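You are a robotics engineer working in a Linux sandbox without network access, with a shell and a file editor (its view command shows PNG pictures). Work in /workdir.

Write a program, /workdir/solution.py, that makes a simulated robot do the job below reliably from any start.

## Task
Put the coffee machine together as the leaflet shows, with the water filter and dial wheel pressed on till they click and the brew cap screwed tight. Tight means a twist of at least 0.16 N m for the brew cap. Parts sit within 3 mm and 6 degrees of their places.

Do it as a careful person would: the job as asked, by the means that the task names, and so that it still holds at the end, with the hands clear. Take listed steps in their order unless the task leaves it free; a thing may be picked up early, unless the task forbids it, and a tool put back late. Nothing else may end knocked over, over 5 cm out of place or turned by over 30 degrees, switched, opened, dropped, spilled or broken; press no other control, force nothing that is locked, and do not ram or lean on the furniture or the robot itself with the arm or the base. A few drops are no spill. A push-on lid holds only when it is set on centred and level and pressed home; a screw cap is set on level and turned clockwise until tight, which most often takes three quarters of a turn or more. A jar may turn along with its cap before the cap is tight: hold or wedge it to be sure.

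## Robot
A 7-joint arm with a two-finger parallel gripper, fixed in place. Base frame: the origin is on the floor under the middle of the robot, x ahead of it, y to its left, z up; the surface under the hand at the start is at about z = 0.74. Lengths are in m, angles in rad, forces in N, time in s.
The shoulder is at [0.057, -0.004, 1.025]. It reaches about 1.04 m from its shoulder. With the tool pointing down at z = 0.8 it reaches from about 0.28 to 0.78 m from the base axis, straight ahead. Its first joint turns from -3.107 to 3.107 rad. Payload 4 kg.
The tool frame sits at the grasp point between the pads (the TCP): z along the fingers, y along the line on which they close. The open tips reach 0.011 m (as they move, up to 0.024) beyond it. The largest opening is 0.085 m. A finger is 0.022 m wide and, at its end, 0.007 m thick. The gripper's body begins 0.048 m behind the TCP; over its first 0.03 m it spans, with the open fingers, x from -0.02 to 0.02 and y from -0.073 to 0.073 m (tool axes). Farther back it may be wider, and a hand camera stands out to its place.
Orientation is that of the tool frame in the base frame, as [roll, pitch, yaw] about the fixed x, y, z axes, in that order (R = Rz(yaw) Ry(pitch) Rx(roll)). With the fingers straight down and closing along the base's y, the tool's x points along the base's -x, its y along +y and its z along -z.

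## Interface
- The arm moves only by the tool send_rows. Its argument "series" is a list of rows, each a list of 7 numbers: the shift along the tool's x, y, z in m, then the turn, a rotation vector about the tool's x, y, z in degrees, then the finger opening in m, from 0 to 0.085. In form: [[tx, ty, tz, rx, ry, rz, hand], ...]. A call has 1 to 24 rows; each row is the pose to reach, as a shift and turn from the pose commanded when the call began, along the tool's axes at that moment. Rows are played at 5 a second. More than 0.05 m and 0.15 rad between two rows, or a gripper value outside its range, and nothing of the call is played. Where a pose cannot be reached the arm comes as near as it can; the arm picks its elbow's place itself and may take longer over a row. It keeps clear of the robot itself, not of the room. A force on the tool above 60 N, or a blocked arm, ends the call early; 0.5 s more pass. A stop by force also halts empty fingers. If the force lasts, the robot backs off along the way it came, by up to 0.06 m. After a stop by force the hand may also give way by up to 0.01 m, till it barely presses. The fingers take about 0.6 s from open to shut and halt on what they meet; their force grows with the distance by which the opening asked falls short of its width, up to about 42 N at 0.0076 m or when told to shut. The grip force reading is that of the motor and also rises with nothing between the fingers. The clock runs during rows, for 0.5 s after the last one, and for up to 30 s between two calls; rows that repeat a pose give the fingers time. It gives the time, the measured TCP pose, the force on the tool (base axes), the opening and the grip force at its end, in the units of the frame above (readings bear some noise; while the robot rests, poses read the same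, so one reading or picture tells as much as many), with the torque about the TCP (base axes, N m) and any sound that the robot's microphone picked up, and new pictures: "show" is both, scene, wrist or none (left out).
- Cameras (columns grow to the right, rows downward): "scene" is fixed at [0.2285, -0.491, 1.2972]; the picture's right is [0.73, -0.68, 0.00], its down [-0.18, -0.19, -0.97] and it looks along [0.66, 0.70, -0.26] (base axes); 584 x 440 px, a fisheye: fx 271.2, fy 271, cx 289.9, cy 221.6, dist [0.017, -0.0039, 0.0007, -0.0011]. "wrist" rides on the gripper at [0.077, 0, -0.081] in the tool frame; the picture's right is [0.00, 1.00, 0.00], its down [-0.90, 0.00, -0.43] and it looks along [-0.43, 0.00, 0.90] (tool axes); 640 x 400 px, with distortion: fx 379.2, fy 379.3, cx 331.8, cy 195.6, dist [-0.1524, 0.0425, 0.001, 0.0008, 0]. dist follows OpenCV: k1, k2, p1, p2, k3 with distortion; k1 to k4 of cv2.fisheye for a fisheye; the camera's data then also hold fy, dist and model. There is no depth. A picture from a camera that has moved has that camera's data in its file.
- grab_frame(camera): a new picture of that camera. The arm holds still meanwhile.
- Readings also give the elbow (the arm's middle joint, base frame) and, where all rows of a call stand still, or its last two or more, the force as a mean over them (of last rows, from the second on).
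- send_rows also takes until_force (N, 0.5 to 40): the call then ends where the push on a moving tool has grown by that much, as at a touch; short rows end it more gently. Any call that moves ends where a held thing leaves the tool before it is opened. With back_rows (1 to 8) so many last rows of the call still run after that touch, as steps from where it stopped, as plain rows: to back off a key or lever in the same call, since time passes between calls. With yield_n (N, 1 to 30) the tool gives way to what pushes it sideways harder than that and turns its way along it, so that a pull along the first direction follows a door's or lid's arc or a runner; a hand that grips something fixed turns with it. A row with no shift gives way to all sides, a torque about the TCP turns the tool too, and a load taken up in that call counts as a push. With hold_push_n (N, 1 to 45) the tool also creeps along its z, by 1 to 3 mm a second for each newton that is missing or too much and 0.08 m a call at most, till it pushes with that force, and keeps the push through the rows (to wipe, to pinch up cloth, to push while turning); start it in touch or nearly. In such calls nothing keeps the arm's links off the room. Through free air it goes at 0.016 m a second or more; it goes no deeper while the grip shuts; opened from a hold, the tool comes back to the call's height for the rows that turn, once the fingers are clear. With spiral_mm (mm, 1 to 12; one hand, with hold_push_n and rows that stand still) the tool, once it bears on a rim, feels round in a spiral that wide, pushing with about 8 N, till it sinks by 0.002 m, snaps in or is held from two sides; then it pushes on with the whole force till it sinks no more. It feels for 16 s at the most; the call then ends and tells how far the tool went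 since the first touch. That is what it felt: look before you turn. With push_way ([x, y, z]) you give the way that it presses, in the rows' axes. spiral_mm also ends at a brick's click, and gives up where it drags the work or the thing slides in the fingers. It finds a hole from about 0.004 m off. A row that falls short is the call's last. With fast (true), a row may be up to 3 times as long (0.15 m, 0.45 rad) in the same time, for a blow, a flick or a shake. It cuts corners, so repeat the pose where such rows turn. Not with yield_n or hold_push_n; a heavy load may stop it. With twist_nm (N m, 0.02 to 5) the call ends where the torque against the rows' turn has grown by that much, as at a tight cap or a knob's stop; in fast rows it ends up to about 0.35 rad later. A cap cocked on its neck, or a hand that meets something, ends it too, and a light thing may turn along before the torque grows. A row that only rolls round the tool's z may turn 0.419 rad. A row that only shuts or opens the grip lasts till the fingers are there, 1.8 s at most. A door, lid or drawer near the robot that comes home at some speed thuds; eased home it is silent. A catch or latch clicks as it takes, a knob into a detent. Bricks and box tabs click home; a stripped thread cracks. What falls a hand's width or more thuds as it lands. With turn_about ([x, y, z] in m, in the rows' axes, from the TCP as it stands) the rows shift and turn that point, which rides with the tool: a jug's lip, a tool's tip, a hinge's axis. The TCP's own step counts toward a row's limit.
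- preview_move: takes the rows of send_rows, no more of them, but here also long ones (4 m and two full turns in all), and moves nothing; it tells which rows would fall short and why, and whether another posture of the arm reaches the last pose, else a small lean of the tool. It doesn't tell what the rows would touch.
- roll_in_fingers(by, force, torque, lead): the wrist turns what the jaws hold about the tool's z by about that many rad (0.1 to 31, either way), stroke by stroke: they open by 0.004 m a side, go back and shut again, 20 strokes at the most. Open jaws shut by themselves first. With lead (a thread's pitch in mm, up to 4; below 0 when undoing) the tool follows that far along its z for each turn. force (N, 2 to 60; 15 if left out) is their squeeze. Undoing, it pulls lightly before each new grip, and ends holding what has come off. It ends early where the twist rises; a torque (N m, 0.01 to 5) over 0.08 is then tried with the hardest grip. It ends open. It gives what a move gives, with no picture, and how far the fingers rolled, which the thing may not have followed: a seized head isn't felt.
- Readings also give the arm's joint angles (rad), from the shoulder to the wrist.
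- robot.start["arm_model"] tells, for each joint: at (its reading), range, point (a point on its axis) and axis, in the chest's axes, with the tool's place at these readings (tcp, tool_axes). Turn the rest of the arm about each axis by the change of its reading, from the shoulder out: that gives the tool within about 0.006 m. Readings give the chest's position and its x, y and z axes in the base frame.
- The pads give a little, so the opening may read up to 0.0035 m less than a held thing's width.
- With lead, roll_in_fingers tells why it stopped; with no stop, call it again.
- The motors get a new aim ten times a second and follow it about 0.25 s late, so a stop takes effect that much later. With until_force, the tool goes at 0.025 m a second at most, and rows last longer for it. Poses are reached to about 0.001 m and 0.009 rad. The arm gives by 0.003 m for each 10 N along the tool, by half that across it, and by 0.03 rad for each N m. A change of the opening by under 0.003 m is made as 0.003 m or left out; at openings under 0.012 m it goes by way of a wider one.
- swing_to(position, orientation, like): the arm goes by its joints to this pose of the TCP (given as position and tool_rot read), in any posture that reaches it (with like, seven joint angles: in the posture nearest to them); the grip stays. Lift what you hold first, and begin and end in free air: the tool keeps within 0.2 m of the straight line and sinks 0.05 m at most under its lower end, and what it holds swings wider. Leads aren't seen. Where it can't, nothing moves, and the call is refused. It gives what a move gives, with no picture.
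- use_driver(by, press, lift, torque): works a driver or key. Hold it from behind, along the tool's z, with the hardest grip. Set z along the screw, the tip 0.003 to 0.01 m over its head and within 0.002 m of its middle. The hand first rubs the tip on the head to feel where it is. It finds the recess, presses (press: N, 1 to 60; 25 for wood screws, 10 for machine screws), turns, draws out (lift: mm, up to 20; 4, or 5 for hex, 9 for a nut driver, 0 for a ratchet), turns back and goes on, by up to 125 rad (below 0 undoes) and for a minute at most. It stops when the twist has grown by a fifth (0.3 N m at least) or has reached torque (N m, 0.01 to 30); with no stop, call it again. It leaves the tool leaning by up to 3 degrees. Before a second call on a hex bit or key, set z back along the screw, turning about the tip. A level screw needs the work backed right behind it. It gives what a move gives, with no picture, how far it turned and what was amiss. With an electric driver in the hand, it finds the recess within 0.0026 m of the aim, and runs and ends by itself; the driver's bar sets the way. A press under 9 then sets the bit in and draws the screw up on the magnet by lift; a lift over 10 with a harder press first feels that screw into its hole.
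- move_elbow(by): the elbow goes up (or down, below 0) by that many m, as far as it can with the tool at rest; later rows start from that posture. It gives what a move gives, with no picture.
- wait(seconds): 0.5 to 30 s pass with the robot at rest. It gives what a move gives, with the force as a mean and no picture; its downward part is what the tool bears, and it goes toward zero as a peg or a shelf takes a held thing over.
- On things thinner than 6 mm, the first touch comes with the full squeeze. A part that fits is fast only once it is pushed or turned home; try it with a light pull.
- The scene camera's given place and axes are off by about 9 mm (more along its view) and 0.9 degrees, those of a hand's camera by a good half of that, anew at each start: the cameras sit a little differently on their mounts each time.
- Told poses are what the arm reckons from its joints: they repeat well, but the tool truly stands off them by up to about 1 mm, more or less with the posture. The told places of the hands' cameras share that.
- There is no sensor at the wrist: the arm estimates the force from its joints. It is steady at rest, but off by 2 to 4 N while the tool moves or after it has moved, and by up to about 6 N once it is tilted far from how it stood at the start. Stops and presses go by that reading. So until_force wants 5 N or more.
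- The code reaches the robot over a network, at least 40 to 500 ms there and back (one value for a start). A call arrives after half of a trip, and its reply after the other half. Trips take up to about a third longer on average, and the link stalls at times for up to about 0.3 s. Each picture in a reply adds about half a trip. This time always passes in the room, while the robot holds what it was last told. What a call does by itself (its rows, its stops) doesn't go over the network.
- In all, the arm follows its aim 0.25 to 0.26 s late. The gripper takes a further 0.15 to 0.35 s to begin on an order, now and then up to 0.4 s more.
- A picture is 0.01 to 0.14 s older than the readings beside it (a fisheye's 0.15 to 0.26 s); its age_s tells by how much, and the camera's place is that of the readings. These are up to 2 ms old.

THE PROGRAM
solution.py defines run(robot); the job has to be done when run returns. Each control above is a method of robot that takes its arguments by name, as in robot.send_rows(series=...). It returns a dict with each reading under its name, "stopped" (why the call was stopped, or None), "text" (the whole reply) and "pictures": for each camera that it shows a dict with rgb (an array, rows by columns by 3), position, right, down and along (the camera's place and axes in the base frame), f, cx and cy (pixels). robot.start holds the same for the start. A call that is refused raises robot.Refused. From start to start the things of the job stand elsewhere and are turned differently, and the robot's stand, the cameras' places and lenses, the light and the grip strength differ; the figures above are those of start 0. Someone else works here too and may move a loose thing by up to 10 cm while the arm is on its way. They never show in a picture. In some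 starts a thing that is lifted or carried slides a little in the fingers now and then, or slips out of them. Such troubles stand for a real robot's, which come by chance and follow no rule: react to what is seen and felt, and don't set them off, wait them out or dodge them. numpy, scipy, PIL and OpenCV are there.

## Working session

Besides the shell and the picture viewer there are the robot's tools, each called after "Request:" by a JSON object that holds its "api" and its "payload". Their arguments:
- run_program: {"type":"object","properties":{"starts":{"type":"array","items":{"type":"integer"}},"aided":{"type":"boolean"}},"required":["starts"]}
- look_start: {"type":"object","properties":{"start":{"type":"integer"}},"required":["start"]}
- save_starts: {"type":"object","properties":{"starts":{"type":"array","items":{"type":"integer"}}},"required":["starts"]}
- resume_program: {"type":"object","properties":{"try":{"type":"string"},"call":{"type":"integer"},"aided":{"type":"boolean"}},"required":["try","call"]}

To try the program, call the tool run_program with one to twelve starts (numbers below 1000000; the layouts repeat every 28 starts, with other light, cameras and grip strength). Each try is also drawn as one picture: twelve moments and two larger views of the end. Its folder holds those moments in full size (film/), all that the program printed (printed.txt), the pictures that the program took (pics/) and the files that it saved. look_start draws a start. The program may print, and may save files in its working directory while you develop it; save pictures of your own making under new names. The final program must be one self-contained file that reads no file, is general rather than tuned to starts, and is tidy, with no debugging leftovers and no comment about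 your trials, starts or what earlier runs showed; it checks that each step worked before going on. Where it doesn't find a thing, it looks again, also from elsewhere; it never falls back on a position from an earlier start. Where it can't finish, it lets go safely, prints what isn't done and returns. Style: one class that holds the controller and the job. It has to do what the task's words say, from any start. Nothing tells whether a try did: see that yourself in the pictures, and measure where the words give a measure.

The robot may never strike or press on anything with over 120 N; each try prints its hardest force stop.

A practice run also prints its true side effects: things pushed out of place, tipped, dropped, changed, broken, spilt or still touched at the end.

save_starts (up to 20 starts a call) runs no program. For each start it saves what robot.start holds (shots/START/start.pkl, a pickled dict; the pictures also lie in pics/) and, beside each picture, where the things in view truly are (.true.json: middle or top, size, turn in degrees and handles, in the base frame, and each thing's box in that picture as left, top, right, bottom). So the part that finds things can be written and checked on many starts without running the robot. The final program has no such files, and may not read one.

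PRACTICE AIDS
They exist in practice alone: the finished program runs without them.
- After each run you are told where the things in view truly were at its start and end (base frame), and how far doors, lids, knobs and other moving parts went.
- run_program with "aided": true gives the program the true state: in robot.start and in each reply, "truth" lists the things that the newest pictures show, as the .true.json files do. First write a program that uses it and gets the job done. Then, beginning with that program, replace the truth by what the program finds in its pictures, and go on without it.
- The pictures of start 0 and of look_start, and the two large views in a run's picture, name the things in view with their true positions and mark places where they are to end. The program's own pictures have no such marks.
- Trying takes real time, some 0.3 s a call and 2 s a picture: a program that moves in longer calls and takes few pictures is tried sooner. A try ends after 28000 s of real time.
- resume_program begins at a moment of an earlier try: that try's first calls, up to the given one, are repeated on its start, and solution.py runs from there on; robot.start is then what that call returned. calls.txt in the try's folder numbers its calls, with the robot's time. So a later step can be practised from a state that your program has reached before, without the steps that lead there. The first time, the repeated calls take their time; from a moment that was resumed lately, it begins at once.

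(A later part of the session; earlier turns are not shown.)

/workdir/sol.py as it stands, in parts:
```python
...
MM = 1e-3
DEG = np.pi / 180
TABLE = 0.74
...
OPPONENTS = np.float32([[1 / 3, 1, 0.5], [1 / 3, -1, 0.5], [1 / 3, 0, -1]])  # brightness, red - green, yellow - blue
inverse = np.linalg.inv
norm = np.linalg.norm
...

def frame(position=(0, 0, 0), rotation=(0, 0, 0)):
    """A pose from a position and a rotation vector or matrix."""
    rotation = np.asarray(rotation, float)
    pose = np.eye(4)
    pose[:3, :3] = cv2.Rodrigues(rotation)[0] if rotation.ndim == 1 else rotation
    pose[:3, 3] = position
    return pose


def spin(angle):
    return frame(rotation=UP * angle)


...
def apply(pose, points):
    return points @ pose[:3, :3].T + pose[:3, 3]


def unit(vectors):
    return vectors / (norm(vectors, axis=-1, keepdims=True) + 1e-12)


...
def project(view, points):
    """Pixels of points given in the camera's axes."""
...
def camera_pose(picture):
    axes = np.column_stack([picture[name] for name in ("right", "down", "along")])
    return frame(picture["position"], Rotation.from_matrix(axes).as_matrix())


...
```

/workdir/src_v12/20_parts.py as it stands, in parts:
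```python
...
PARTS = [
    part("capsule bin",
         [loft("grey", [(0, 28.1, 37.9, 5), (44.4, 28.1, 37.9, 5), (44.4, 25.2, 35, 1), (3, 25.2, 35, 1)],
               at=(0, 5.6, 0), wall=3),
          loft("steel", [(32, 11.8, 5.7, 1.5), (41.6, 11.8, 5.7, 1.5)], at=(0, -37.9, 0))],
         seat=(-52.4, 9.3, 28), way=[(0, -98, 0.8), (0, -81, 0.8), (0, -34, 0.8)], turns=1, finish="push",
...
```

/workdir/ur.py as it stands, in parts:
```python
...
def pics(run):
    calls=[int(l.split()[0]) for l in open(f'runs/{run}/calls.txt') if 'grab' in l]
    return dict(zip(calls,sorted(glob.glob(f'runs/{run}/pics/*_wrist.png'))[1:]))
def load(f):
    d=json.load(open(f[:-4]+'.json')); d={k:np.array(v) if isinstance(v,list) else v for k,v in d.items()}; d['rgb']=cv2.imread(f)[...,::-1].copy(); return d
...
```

```bash
cd /workdir; cat fin.py; cat > fin2.py <<'E'
import sys,re,numpy as np
from sol import *
P={p.name:p for p in PARTS}
for l in sys.stdin:
    if not l.strip(): continue
    k,rest=l.split('|',1)
    T={n.strip():(np.array(eval(c)),float(y)) for n,c,y in re.findall(r'([a-z ]+) middle (\[[^\]]*\]), turned (\S+)',rest)}
    c,y=T.pop('coffee machine'); M=frame((*c[:2],TABLE))@spin(y*DEG); out=[]; worst=0; wy=0
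    for n,(c,yy) in T.items():
        if n not in P: continue
        p=P[n]; e=(apply(inverse(M),c)-apply(p.seat,p.middle))*1e3
        ya=(yy-y-np.degrees(np.arctan2(p.seat[1,0],p.seat[0,0])))
        ya=(ya+180/p.turns)%(360/p.turns)-180/p.turns if p.turns else 0
        out.append('%s %.1f/%.0f'%(n.split()[1],norm(e),ya))
    print(k,'; '.join(out))
E
python3 fin2.py <<'E'
704|coffee machine middle [0.428, 0.418, 0.811], turned 45.0 degrees; drip grid middle [0.44, 0.333, 0.78], turned -134.0 degrees; water tank middle [0.419, 0.51, 0.804], turned -134.0 degrees; tank lid middle [0.419, 0.51, 0.868], turned -134.0 degrees; coffee spout middle [0.415, 0.357, 0.874], turned 45.0 degrees; water filter middle [0.419, 0.51, 0.801], turned 142.0 degrees; brew cap middle [0.342, 0.43, 0.901], turned 63.0 degrees; dial wheel middle [0.512, 0.423, 0.78], turned 167.0 degrees
733|coffee machine middle [0.447, -0.087, 0.811], turned -90.0 degrees; capsule bin middle [0.456, -0.035, 0.79], turned -90.0 degrees; drip cup middle [0.38, -0.035, 0.763], turned 90.0 degrees; drip grid middle [0.38, -0.035, 0.78], turned -90.0 degrees; water tank middle [0.519, -0.146, 0.804], turned -90.0 degrees; tank lid middle [0.519, -0.145, 0.868], turned -90.0 degrees; coffee spout middle [0.414, -0.035, 0.874], turned -90.0 degrees; water filter middle [0.519, -0.146, 0.801], turned 0.0 degrees; brew cap middle [0.517, -0.035, 0.901], turned 160.0 degrees; dial wheel middle [0.391, -0.15, 0.78], turned 165.0 degrees
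762|coffee machine middle [0.693, -0.17, 0.811], turned -22.0 degrees; capsule bin middle [0.648, -0.142, 0.79], turned -22.0 degrees; drip cup middle [0.62, -0.213, 0.763], turned -22.0 degrees; drip grid middle [0.62, -0.212, 0.78], turned 158.0 degrees; water tank middle [0.775, -0.125, 0.804], turned 158.0 degrees; tank lid middle [0.774, -0.126, 0.868], turned -22.0 degrees; coffee spout middle [0.633, -0.181, 0.874], turned -22.0 degrees; water filter middle [0.775, -0.125, 0.801], turned 143.0 degrees; brew cap middle [0.672, -0.085, 0.901], turned -3.0 degrees; dial wheel middle [0.73, -0.245, 0.78], turned -36.0 degrees
791|coffee machine middle [0.401, 0.4, 0.811], turned -35.0 degrees; drip cup middle [0.32, 0.375, 0.763], turned -35.0 degrees; drip grid middle [0.32, 0.375, 0.78], turned 145.0 degrees; water tank middle [0.491, 0.425, 0.804], turned -35.0 degrees; tank lid middle [0.491, 0.425, 0.868], turned 145.0 degrees; coffee spout middle [0.339, 0.402, 0.875], turned -35.0 degrees; water filter middle [0.491, 0.425, 0.801], turned -138.0 degrees; brew cap middle [0.398, 0.487, 0.901], turned -10.0 degrees; dial wheel middle [0.42, 0.318, 0.78], turned -167.0 degrees
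821|coffee machine middle [0.536, 0.051, 0.811], turned -98.0 degrees; capsule bin middle [0.552, 0.101, 0.79], turned -98.0 degrees; drip cup middle [0.477, 0.111, 0.763], turned -97.0 degrees; drip grid middle [0.477, 0.111, 0.78], turned 82.0 degrees; water tank middle [0.6, -0.017, 0.804], turned 82.0 degrees; tank lid middle [0.599, -0.018, 0.868], turned -98.0 degrees; coffee spout middle [0.51, 0.107, 0.874], turned -97.0 degrees; water filter middle [0.6, -0.017, 0.801], turned -9.0 degrees; brew cap middle [0.613, 0.093, 0.901], turned 102.0 degrees; dial wheel middle [0.472, -0.004, 0.78], turned 170.0 degrees
850|coffee machine middle [0.379, 0.365, 0.811], turned -46.0 degrees; capsule bin middle [0.35, 0.409, 0.79], turned -46.0 degrees; drip cup middle [0.294, 0.356, 0.763], turned -47.0 degrees; drip grid middle [0.295, 0.356, 0.78], turned -47.0 degrees; water tank middle [0.472, 0.372, 0.804], turned 133.0 degrees; tank lid middle [0.472, 0.371, 0.868], turned -47.0 degrees; coffee spout middle [0.318, 0.38, 0.874], turned -46.0 degrees; water filter middle [0.472, 0.372, 0.801], turned -135.0 degrees; brew cap middle [0.394, 0.451, 0.901], turned -33.0 degrees; dial wheel middle [0.382, 0.281, 0.78], turned -79.0 degrees
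881|coffee machine middle [0.436, 0.271, 0.811], turned 130.0 degrees; capsule bin middle [0.462, 0.226, 0.79], turned 130.0 degrees; drip cup middle [0.521, 0.275, 0.763], turned -50.0 degrees; drip grid middle [0.521, 0.276, 0.78], turned 130.0 degrees; water tank middle [0.342, 0.27, 0.804], turned -50.0 degrees; tank lid middle [0.342, 0.27, 0.868], turned 130.0 degrees; coffee spout middle [0.494, 0.253, 0.874], turned 130.0 degrees; water filter middle [0.342, 0.27, 0.801], turned 39.0 degrees; brew cap middle [0.415, 0.186, 0.901], turned 157.0 degrees; dial wheel middle [0.438, 0.356, 0.78], turned -5.0 degrees
910|coffee machine middle [0.479, -0.1, 0.811], turned -93.0 degrees; capsule bin middle [0.491, -0.048, 0.79], turned -93.0 degrees; drip cup middle [0.414, -0.044, 0.763], turned -93.0 degrees; drip grid middle [0.414, -0.044, 0.78], turned -93.0 degrees; water tank middle [0.547, -0.164, 0.804], turned 87.0 degrees; tank lid middle [0.546, -0.164, 0.868], turned -93.0 degrees; coffee spout middle [0.449, -0.046, 0.874], turned -94.0 degrees; water filter middle [0.547, -0.164, 0.801], turned -2.0 degrees; brew cap middle [0.552, -0.052, 0.901], turned -158.0 degrees; dial wheel middle [0.419, -0.16, 0.78], turned 102.0 degrees
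940|coffee machine middle [0.507, 0.031, 0.811], turned -174.0 degrees; drip cup middle [0.552, 0.103, 0.763], turned -174.0 degrees; drip grid middle [0.552, 0.103, 0.78], turned -174.0 degrees; water tank middle [0.455, -0.046, 0.804], turned 6.0 degrees; tank lid middle [0.456, -0.045, 0.868], turned -174.0 degrees; coffee spout middle [0.556, 0.069, 0.875], turned -175.0 degrees; water filter middle [0.455, -0.046, 0.801], turned -91.0 degrees; brew cap middle [0.565, -0.033, 0.901], turned -147.0 degrees; dial wheel middle [0.438, 0.08, 0.78], turned 156.0 degrees
969|coffee machine middle [0.465, -0.098, 0.811], turned -86.0 degrees; capsule bin middle [0.47, -0.046, 0.79], turned -86.0 degrees; drip cup middle [0.393, -0.052, 0.763], turned 95.0 degrees; drip grid middle [0.394, -0.052, 0.78], turned -85.0 degrees; water tank middle [0.541, -0.152, 0.804], turned -86.0 degrees; tank lid middle [0.541, -0.152, 0.868], turned -85.0 degrees; coffee spout middle [0.427, -0.049, 0.874], turned -86.0 degrees; water filter middle [0.541, -0.152, 0.801], turned -175.0 degrees; brew cap middle [0.53, -0.041, 0.901], turned 55.0 degrees; dial wheel middle [0.414, -0.165, 0.78], turned 104.0 degrees
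E
cat src/20_parts.py | tail -50
```

```text
"""true end poses against the seats; lines: start | machine x y yaw | name x y z [yaw] | ..."""
from sol import *
import sys
P={p.name.split()[-1]:p for p in PARTS}
for l in sys.stdin:
    if not l.strip(): continue
    s,m,*rest=[x.split() for x in l.split('|')]; x,y,a=map(float,m); M=frame((x*MM,y*MM,TABLE))@spin(a*DEG); out=[]; worst=0
    for n,*v in rest:
        p=P[n]; v=np.array(v,float); e=(apply(inverse(M),v[:3]*MM)-apply(p.seat,p.middle))/MM; worst=max(worst,norm(e))
        out.append('%s %.1f'%(n,norm(e))+('/%d'%((v[3]-a+180/p.turns)%(360/p.turns)-180/p.turns) if len(v)>3 else ''))
    print(s[0],'worst %.1f mm:'%worst,' '.join(out))
704 grid 1.5/1; tank 0.9/1; lid 0.9/1; spout 0.9/0; filter 1.0/0; cap 0.8/0; wheel 0.7/0
733 bin 0.5/0; cup 0.6/0; grid 0.7/0; tank 0.6/0; lid 1.2/0; spout 0.3/0; filter 0.7/0; cap 0.4/0; wheel 0.6/0
762 bin 0.3/0; cup 0.9/0; grid 1.3/0; tank 0.8/0; lid 1.1/0; spout 0.9/0; filter 0.8/0; cap 1.4/0; wheel 0.9/0
791 cup 0.6/0; grid 0.8/0; tank 0.7/0; lid 0.7/0; spout 1.4/0; filter 0.8/0; cap 0.6/0; wheel 0.6/0
821 bin 0.8/0; cup 1.4/1; grid 1.4/0; tank 1.2/0; lid 0.8/0; spout 0.7/1; filter 1.2/0; cap 0.3/0; wheel 0.9/0
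850 bin 0.8/0; cup 0.2/-1; grid 1.0/-1; tank 0.9/-1; lid 1.7/-1; spout 1.0/0; filter 0.9/0; cap 1.0/0; wheel 0.6/0
881 bin 1.3/0; cup 0.9/0; grid 1.9/0; tank 1.1/0; lid 1.1/0; spout 1.2/0; filter 1.2/0; cap 1.0/0; wheel 1.1/0
910 bin 0.3/0; cup 0.5/0; grid 0.6/0; tank 1.7/0; lid 2.3/0; spout 0.2/-1; filter 1.7/0; cap 0.7/0; wheel 0.7/0
940 cup 0.5/0; grid 0.7/0; tank 1.3/0; lid 1.9/0; spout 1.1/-1; filter 1.3/0; cap 1.5/0; wheel 0.9/0
969 bin 1.1/0; cup 1.9/1; grid 1.6/1; tank 0.6/0; lid 0.6/1; spout 1.7/0; filter 0.7/0; cap 1.3/0; wheel 1.0/0
    part("drip cup",
         [loft("black", [(0, 29.1, 40.1, 4), (31.4, 29.1, 40.1, 4), (31.4, 26.2, 37.2, 1), (3, 26.2, 37.2, 1)],
               wall=3)],
         seat=(-52.4, -67.4, 7.2), way=[(0, -22, 28), (0, -22, 12), (0, 0, 11), (0, 0, 0)], turns=2,
         grips=[((0, y, 22), "x", 58.2, abs(y) / 50) for y in (-26, -13, 0, 13, 26)]
         + [((0, 0, 20), "y", 80.2, 1.5), ((0, 38.6, 24), "y", 3, 1.5)]),
    part("drip grid",
         [loft("steel", [(6, 28.8, 39.8, 4), (14.2, 28.8, 39.8, 4)]), loft("black", [(0, 25, 36, 1), (6, 25, 36, 1)])]
         + [mark([(14.9, 19, 1.4), (14.8, 19, 1.4)], at=(0, 8 * k - 28, 0)) for k in range(8)],
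         seat=(-52.4, -67.4, 33), way=[(0, -22, 26), (0, -22, 9), (0, 0, 9), (0, 0, 1.5)], turns=2,
         grips=[((0, y, 6.5), "x", 57.8, abs(y) / 25) for y in range(-24, 25, 8)] + [((0, 0, 6.5), "y", 79.8, 1.5)]),
    part("dial wheel",
         [loft("steel", [(11, 4.3), (1.2, 4.3), (0, 5.5), (0, 16.1), (16.8, 16.1), (19, 14.1)])]
         + [mark([(1.2, 4.3), (0, 5.5)])] * 3,  # only the socket tells its faces apart
         seat=(62.9, -56.3, 30), way=down(30, 15, 0), turns=0, finish="click", grips=[((0, 0, 8), "x", 32.2, 0)]),
    part("water tank",
         [loft("clear", [(0, 42.6, 29, 3.6), (114.8, 42.6, 29, 3.6), (114.8, 40, 26.4, 1), (114, 40, 26.4, 1)],
               ends=(False, False), wall=3)]
         + [mark([(12, radius), (11.9, radius)]) for radius in (6.3, 10.5)],
         seat=(59, 72, 7.2), way=down(28, 11, 0), turns=2,
         grips=[((x, 0, 94), "y", 58, abs(x) / 40) for x in (-15, 0, 15)] + [((41.3, 0, 106), "x", 2.6, 1.5)]),
    part("water filter",
         [loft("white", [(0, 17.5), (0.5, 18), (50, 18), (54, 15)]), loft("blue", [(54, 6.9), (98.6, 6.9)])],
         seat=(59, 72, 11), way=down(127, 14, 0), turns=0, finish="click",
         grips=[((0, 0, 90), "x", 13.8, 0), ((0, 0, 36), "x", 36, 0), ((0, 0, 12), "x", 36, 2)]),
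    part("tank lid",
         [loft("black", [(6.3, 42.6, 29.1, 4.3), (10, 42.6, 29.1, 4.3)]),
          loft("black", [(0, 39.6, 26.1, 1), (6.3, 39.6, 26.1, 1)]),
          loft("black", [(10, 20.1, 7.1, 4.5), (23.1, 20.1, 7.1, 4.5), (25.2, 18, 5, 2.4)])],
         seat=(59, 72, 116), way=down(24, 9, 0), turns=2,
         grips=[((0, 0, 16), "y", 14.2, 0), ((0, 0, 16), "x", 40.2, 0.7), ((0, 0, 6.5), "y", 58.2, 2)]),
    part("brew chamber",
         [loft("gold", [(0, 21.1), (0.9, 22), (48, 22), (48, 18.2), (46.5, 16.6), (30, 16.6)])],
         seat=(-52.4, 70.1, 110.5), way=down(50, 35, 0), turns=0,
         grips=[((0, 0, 38), "x", 44, 0), ((0, 0, 26), "x", 44, 0), ((0, 0, 12), "x", 44, 2)]),
    part("coffee capsule",
         [loft("purple", [(0, 15.1), (0.9, 16), (21.2, 16), (27.1, 13.6), (30, 6)])],
         seat=(-52.4, 70.1, 145), way=down(32, 17, 2.5), turns=0, grips=[((0, 0, 14), "x", 32, 0)]),
    part("brew cap",
         [loft("black", [(0, 29), (44, 29)]), loft("steel", [(44, 30.1), (45, 30.1), (50.2, 26), (52, 10)])],
         seat=(-52.4, 70.1, 135), way=down(45, 11, 0), turns=0, finish="screw", grips=[((0, 0, 30), "x", 59, 0)]),
    part("coffee spout",
         [loft("steel", [(17, 12.1, 39.2, 6.4), (31, 12.1, 39.2, 6.4), (32, 11.1, 38.2, 5.4)]),
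          loft("steel", [(0, 6, 6), (0.7, 6.7, 6.7), (17, 6.7, 6.7)], at=(0, 27.1, 0)),
          loft("black", [(0, 7.4), (8, 8.8), (17, 8.8)], at=(0, -27.2, 0))],
         seat=(-52.3, -33, 118), way=down(35, 20, 0), turns=1,
         grips=[((0, y, 23), "x", 24.2, abs(y - 24) / 30) for y in (-12, 0, 12, 24)] + [((0, 0, 23), "y", 78.4, 1.5)]),
]
```

View /workdir/runs/042_start881/film.png

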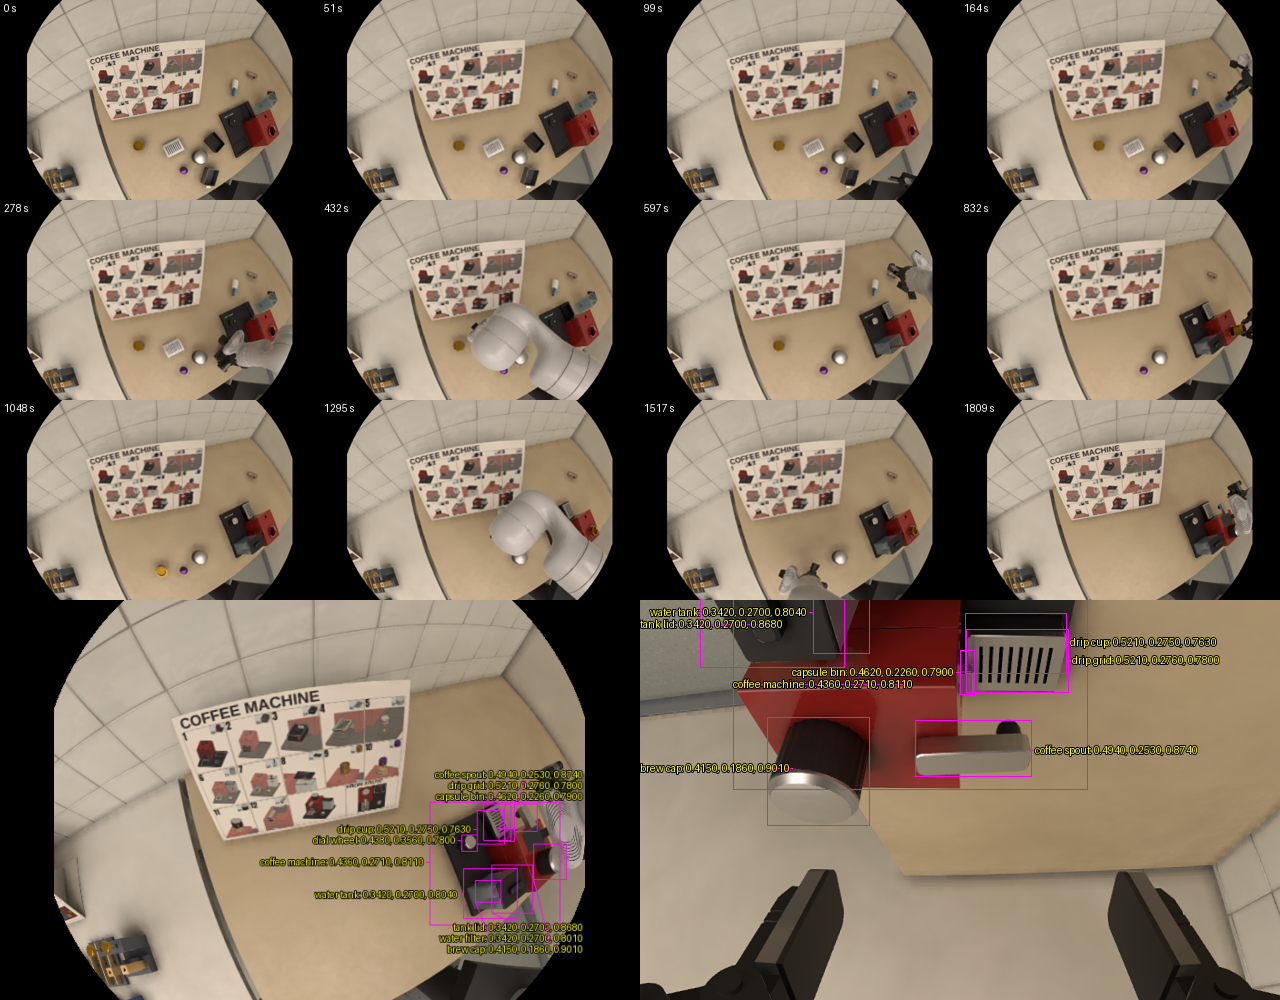

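```bash
cd /workdir; cat > hid.py <<'E'
"""pictures of the seats that are hidden at the end; args: run-prefix start:x:y:yaw ..."""
import sys,glob,json,re
from sol import *
P={p.name:p for p in PARTS}
def crop(f,point,half):
    j=json.load(open(f.replace('.png','.json'))); im=cv2.imread(f)
    v=Bag(dist=j['dist'],focal=np.array([j['f'],j['fy']]),centre=np.array([j['cx'],j['cy']]))
    q=apply(inverse(camera_pose(j)),point)
    if q[2]<.08: return None
    u=project(v,q)
    if not(30<u[0]<610 and 30<u[1]<370): return None
    r=half/q[2]*j['f']; s=90/r
    return cv2.warpAffine(im,np.float32([[s,0,90-s*u[0]],[0,s,90-s*u[1]]]),(180,180),flags=cv2.INTER_CUBIC),norm(q),np.array(j['position'])
cols=[]
for a in sys.argv[2:]:
    k,x,y,yaw=a.split(':'); d=f'runs/{sys.argv[1]}_start{k}'; M=frame((float(x)*MM,float(y)*MM,TABLE))@spin(float(yaw)*DEG)
    fs=sorted(glob.glob(d+'/pics/*_wrist.png'),key=lambda f:int(f.split('/')[-1].split('_')[0]))
    top=apply(M,np.array([-52.4,70.1,160])*MM); C=[(f,crop(f,top,.04)) for f in fs]; C=[(f,c) for f,c in C if c and c[1]<.3]
    def share(im,name):
        c=np.log(im[55:125,55:125,::-1].astype(np.float32)+6)@OPPONENTS
        return ((c[...,1]>.2)&(c[...,2]<.1)&(c[...,0]>2.8)&(im[55:125,55:125,0]>im[55:125,55:125,1]*1.2)).mean() if name=='p' else (c[...,2]>.75).mean()*((c[...,1]<.5).mean())
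    cap=[i for i,(f,c) in enumerate(C) if share(c[0],'p')>.25]
    a=C[cap[-1]][1][0] if cap else np.zeros((180,180,3),np.uint8)
    ch=[i for i,(f,c) in enumerate(C) if share(c[0],'g')>.3 and share(c[0],'p')<.03]
    b=C[ch[-1]][1][0] if ch else np.zeros((180,180,3),np.uint8)
    front=apply(M@P['capsule bin'].seat,np.array([0,-40,25])*MM); B=[crop(f,front,.05) for f in fs[len(fs)//3:]]
    B=[c for c in B if c]; out=-M[:3,1]
    c=max(B,key=lambda c:unit(c[2]-front)@out-c[1])[0]
    col=np.vstack([b,a,c]); cv2.putText(col,k,(3,16),0,.55,(0,255,0),2); cols.append(col)
cv2.imwrite('a.png',np.hstack(cols))
E
python3 hid.py 042 704:428:418:45 733:447:-87:-90 762:693:-170:-22 791:401:400:-35 821:536:51:-98 850:379:365:-46 881:436:271:130 910:479:-100:-93 940:507:31:-174 969:465:-98:-86
```

```text
(no output)
```

View /workdir/a.png

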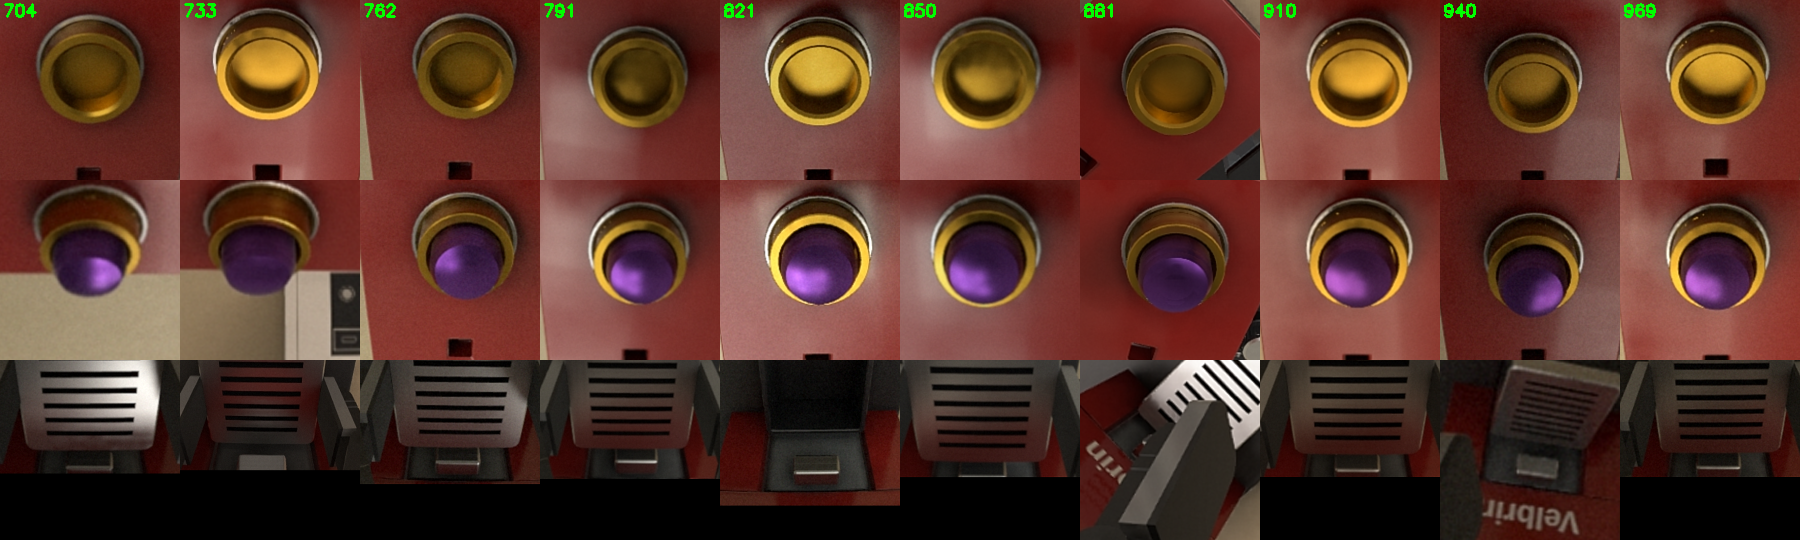

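```bash
cd /workdir; cat > z1.py <<'E'
import glob,json,sys
from sol import *
d='runs/042_start881'
fs=sorted(glob.glob(d+'/pics/*_wrist.png'),key=lambda f:int(f.split('/')[-1].split('_')[0]))
T=[]
for f in fs[len(fs)//2:]:
    im=cv2.imread(f); c=np.log(cv2.GaussianBlur(im,(0,0),1.5)[...,::-1].astype(np.float32)+6)@OPPONENTS
    m=(c[...,1]>.2)&(c[...,2]<-.15)
    n,l,st,ce=cv2.connectedComponentsWithStats(np.uint8(m))
    if n<2: continue
    k=1+st[1:,4].argmax()
    if st[k,4]<350: continue
    u=ce[k]; s=55/max(st[k,2:4])*1.7
    t=cv2.warpAffine(im,np.float32([[s,0,75-s*u[0]],[0,s,75-s*u[1]]]),(150,150),flags=cv2.INTER_CUBIC); t=np.uint8(255*(t/255.)**.7)
    cv2.putText(t,f.split('/')[-1][:4],(2,14),0,.5,(0,255,0),1); T.append(t)
print(len(T)); T+=[T[0]*0]*(-len(T)%10)
cv2.imwrite('a.png',np.vstack([np.hstack(T[i:i+10]) for i in range(0,len(T),10)]))
E
python3 z1.py
```

```text
59
```

View /workdir/a.png

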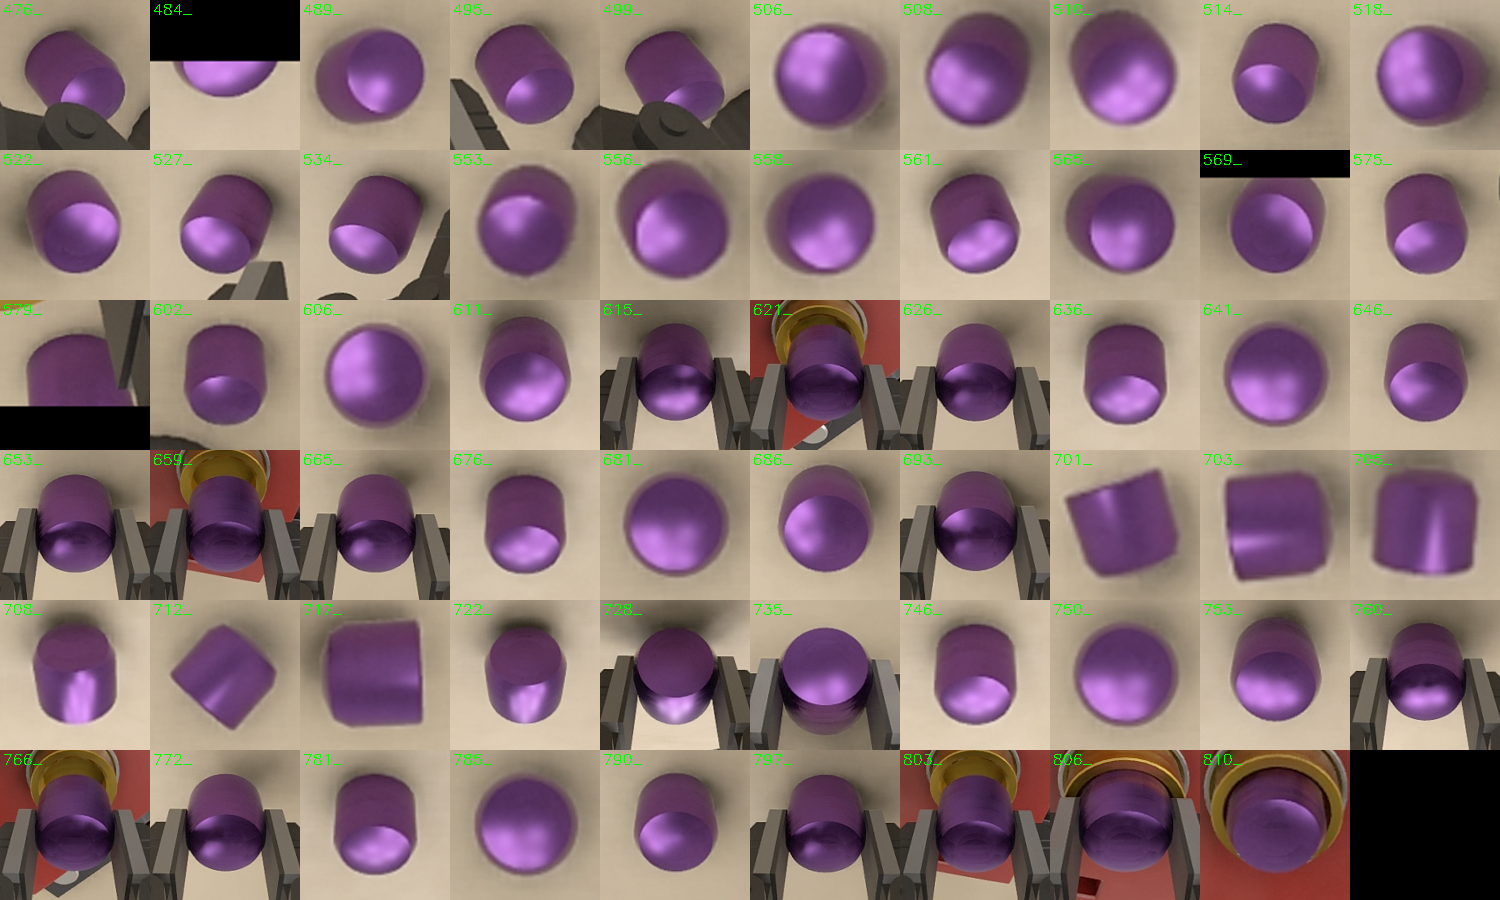

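```bash
cd /workdir; cat > z2.py <<'E'
import glob,json,sys
from sol import *
d='runs/042_start881/pics/'
T=[]
for a,b,c in ((615,621,626),(653,659,665),(760,766,772),(797,803,806)):
    ims=[cv2.imread(d+'%03d_wrist.png'%k)[230:400,250:420] for k in (a,b,c)]
    ims=[np.uint8(255*(cv2.resize(i,None,fx=2,fy=2,interpolation=cv2.INTER_CUBIC)/255.)**.6) for i in ims]
    g=[cv2.cvtColor(i,cv2.COLOR_BGR2GRAY) for i in ims]
    ims.append(cv2.merge([g[0],g[0],g[2]]))
    T.append(np.hstack(ims))
cv2.imwrite('a.png',np.vstack(T))
E
python3 z2.py
```

```text
(no output)
```

View /workdir/a.png

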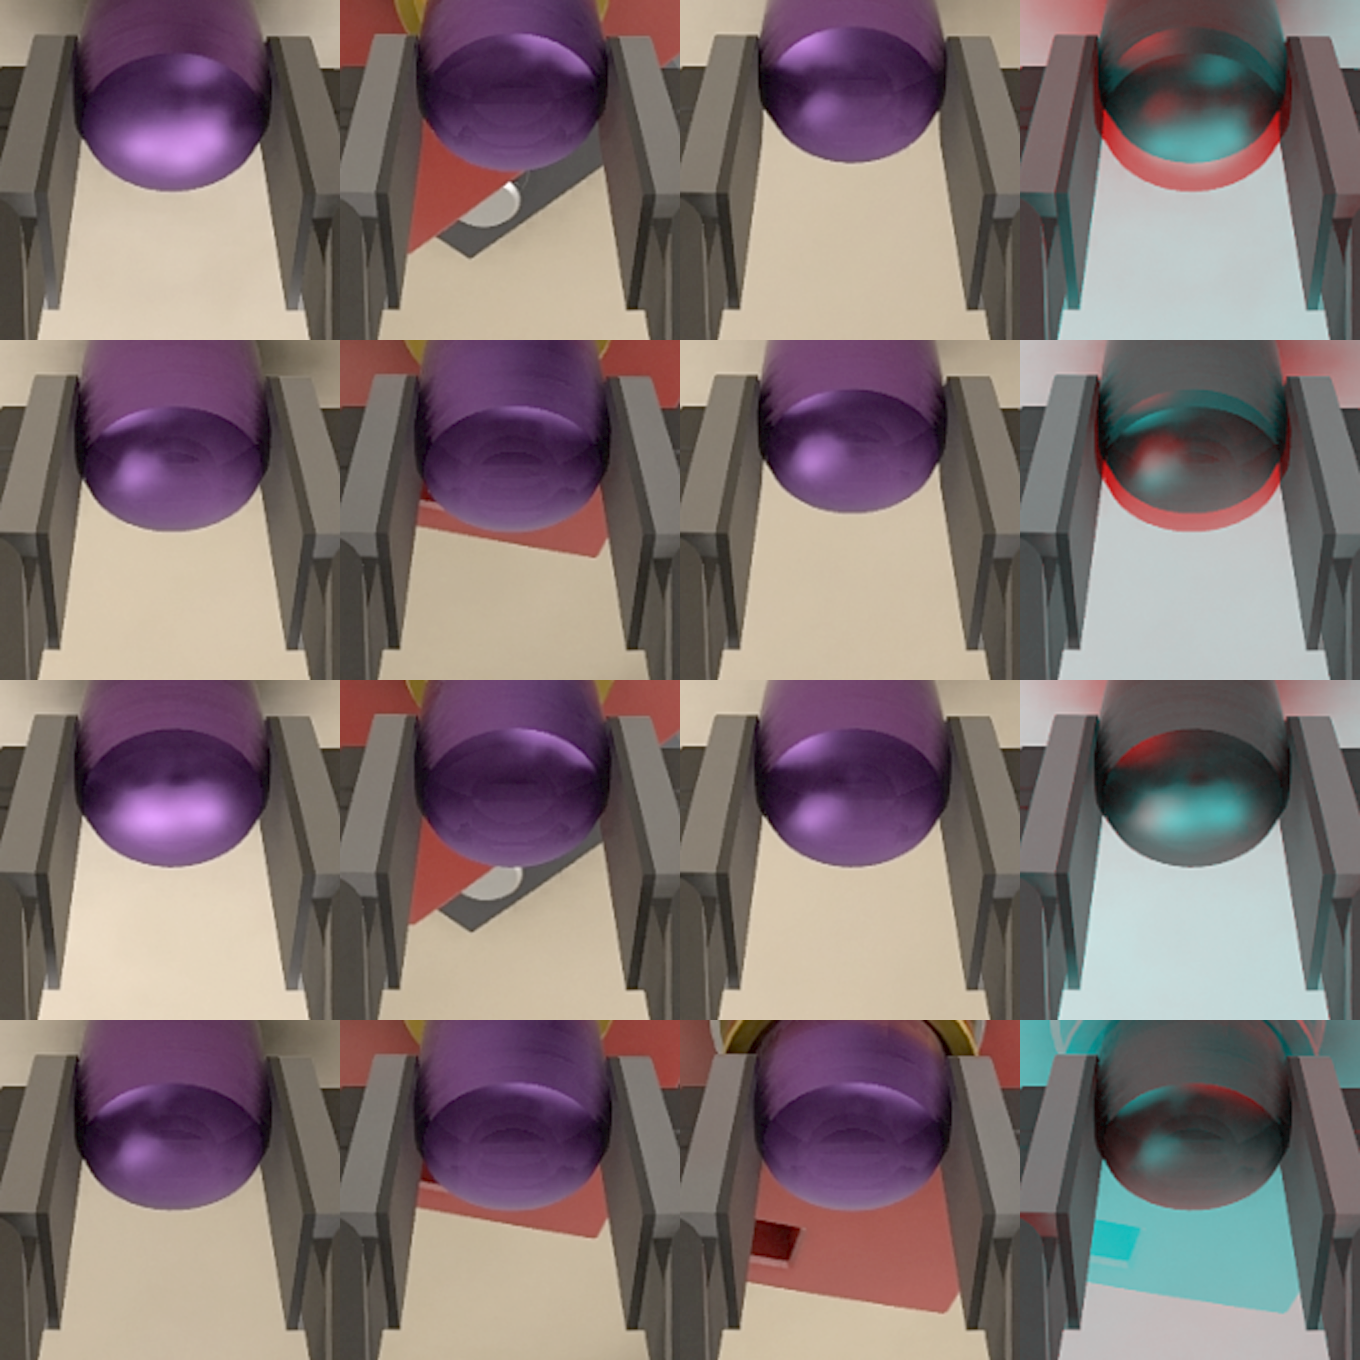

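```bash
cd /workdir; cat ur.py | head -50; cat recal.py | head -30; sed -n 1,30p runs/042_start881/calls.txt | tr '\n' ';'; ls runs/042_start881/pics | head -30 | tr '\n' ' '; cat runs/042_start881/pics/766_wrist.json; cat runs/042_start881/pics/000_wrist.json
```

```text
"""offline access to an unaided run: rebuilds machine, mount, ground and survey from its pictures"""
import sys,glob,json,pickle,os,cv2,numpy as np
from sol import *
P={p.name:p for p in PARTS}
def pics(run):
    calls=[int(l.split()[0]) for l in open(f'runs/{run}/calls.txt') if 'grab' in l]
    return dict(zip(calls,sorted(glob.glob(f'runs/{run}/pics/*_wrist.png'))[1:]))
def load(f):
    d=json.load(open(f[:-4]+'.json')); d={k:np.array(v) if isinstance(v,list) else v for k,v in d.items()}; d['rgb']=cv2.imread(f)[...,::-1].copy(); return d
def rebuild(run):
    c=f'runs/{run}/rebuilt.pkl'
    if os.path.exists(c):
        B=CoffeeMachineBuilder.__new__(CoffeeMachineBuilder); vars(B).update(pickle.load(open(c,'rb'))); return B
    start=pickle.load(open('shots/%s/start.pkl'%run.split('start')[1],'rb')); B=CoffeeMachineBuilder(Bag(start=start)); it=iter(pics(run).values())
    B.look=lambda *a,**k: view_from(load(next(it)),B.width,B.camera)
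    B.find_machine(); B.survey(); del B.look; B.robot=None; pickle.dump(vars(B),open(c,'wb')); return B
from vw import *
def recal(run):
    N=ns(run); D=[Bag(**pickle.load(open(f'runs/{run}/view{n}.pkl','rb'))) for n in N[:16]]
    k=[i for i,d in enumerate(D) if d.machine is not None][0]
    B=CoffeeMachineBuilder.__new__(CoffeeMachineBuilder); told=D[0].camera.told
    B.camera=Bag(told=told,mount=told,table=USUAL_TABLE); B.machine=D[k].machine
    ok=B.calibrate([view_from(d.pic,d.width,B.camera) for d in D[k-2:k+6]])
    return B,ok,D[-1]
if __name__=='__main__':
  import fp
  C={}
  for run in ['010_start3','010_start4','011_start0','011_start1','011_start2','011_start5','011_start6','011_start7']:
    B,ok,d=recal(run); C[run]=B.camera
    t=[t for t in d.truth if t['name']=='coffee machine']
    e=inverse(d.camera.mount)@B.camera.mount
    print(run,ok,'dmount',(e[:3,3]*1e3).round(1),(rotation_of(e)/DEG).round(2),'dmach',((B.machine-d.machine)[:3,3]*1e3).round(1),end=' ')
    X=[]
    for n in ns(run)[20:]:
        d=Bag(**pickle.load(open(f'runs/{run}/view{n}.pkl','rb')))
        if not d.held and d.width<.06 and len(X)<3: d.camera=B.camera; d.view=view_from(d.pic,None,B.camera); X.append(fp.go(d,np.array([11,-4,-38,1.8,7,0.]))[0][1:])
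    print(np.median(X,0).round(1))
  pickle.dump(C,open('cams.pkl','wb'))
1 5.4 s swing_to;2 5.5 s grab_frame;3 9.0 s send_rows;4 9.1 s grab_frame;5 12.3 s swing_to;6 12.4 s grab_frame;7 15.3 s send_rows;8 15.4 s grab_frame;9 18.6 s swing_to;10 18.7 s grab_frame;11 22.2 s swing_to;12 22.3 s grab_frame;13 25.0 s send_rows;14 25.1 s grab_frame;15 30.1 s swing_to;16 30.2 s grab_frame;17 33.9 s swing_to;18 34.0 s grab_frame;19 36.5 s send_rows;20 36.6 s grab_frame;21 41.9 s swing_to;22 42.0 s grab_frame;23 50.8 s swing_to;24 57.8 s swing_to;25 57.9 s grab_frame;26 60.6 s send_rows;27 60.7 s grab_frame;28 63.4 s send_rows;29 63.5 s grab_frame;30 66.2 s send_rows;000_scene.json 000_scene.png 000_wrist.json 000_wrist.png 003_wrist.json 003_wrist.png 005_wrist.json 005_wrist.png 008_wrist.json 008_wrist.png 010_wrist.json 010_wrist.png 013_wrist.json 013_wrist.png 015_wrist.json 015_wrist.png 018_wrist.json 018_wrist.png 021_wrist.json 021_wrist.png 023_wrist.json 023_wrist.png 026_wrist.json 026_wrist.png 029_wrist.json 029_wrist.png 034_wrist.json 034_wrist.png 036_wrist.json 036_wrist.png {"position": [0.408, 0.1099, 1.036], "right": [-0.9959, 0.0908, -0.0008], "down": [0.0817, 0.899, 0.4302], "along": [0.0399, 0.4283, -0.9027], "f": 379.2, "cx": 331.8, "cy": 195.6, "fy": 379.3, "dist": [-0.1524, 0.0425, 0.001, 0.0008, 0], "model": "radial", "age_s": 0.022}{"position": [0.2867, 0.0948, 1.2194], "right": [0.0009, 1.0, 0.0024], "down": [0.9029, -0.0019, 0.4299], "along": [0.4299, 0.0019, -0.9029], "f": 379.2, "cx": 331.8, "cy": 195.6, "fy": 379.3, "dist": [-0.1524, 0.0425, 0.001, 0.0008, 0], "model": "radial", "age_s": 0.035}
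```

Request:
{"api": "save_starts", "payload": {"starts": [881]}}

```text
shots/881: start.pkl, pics/000_scene.true.json, pics/000_wrist.true.json
```

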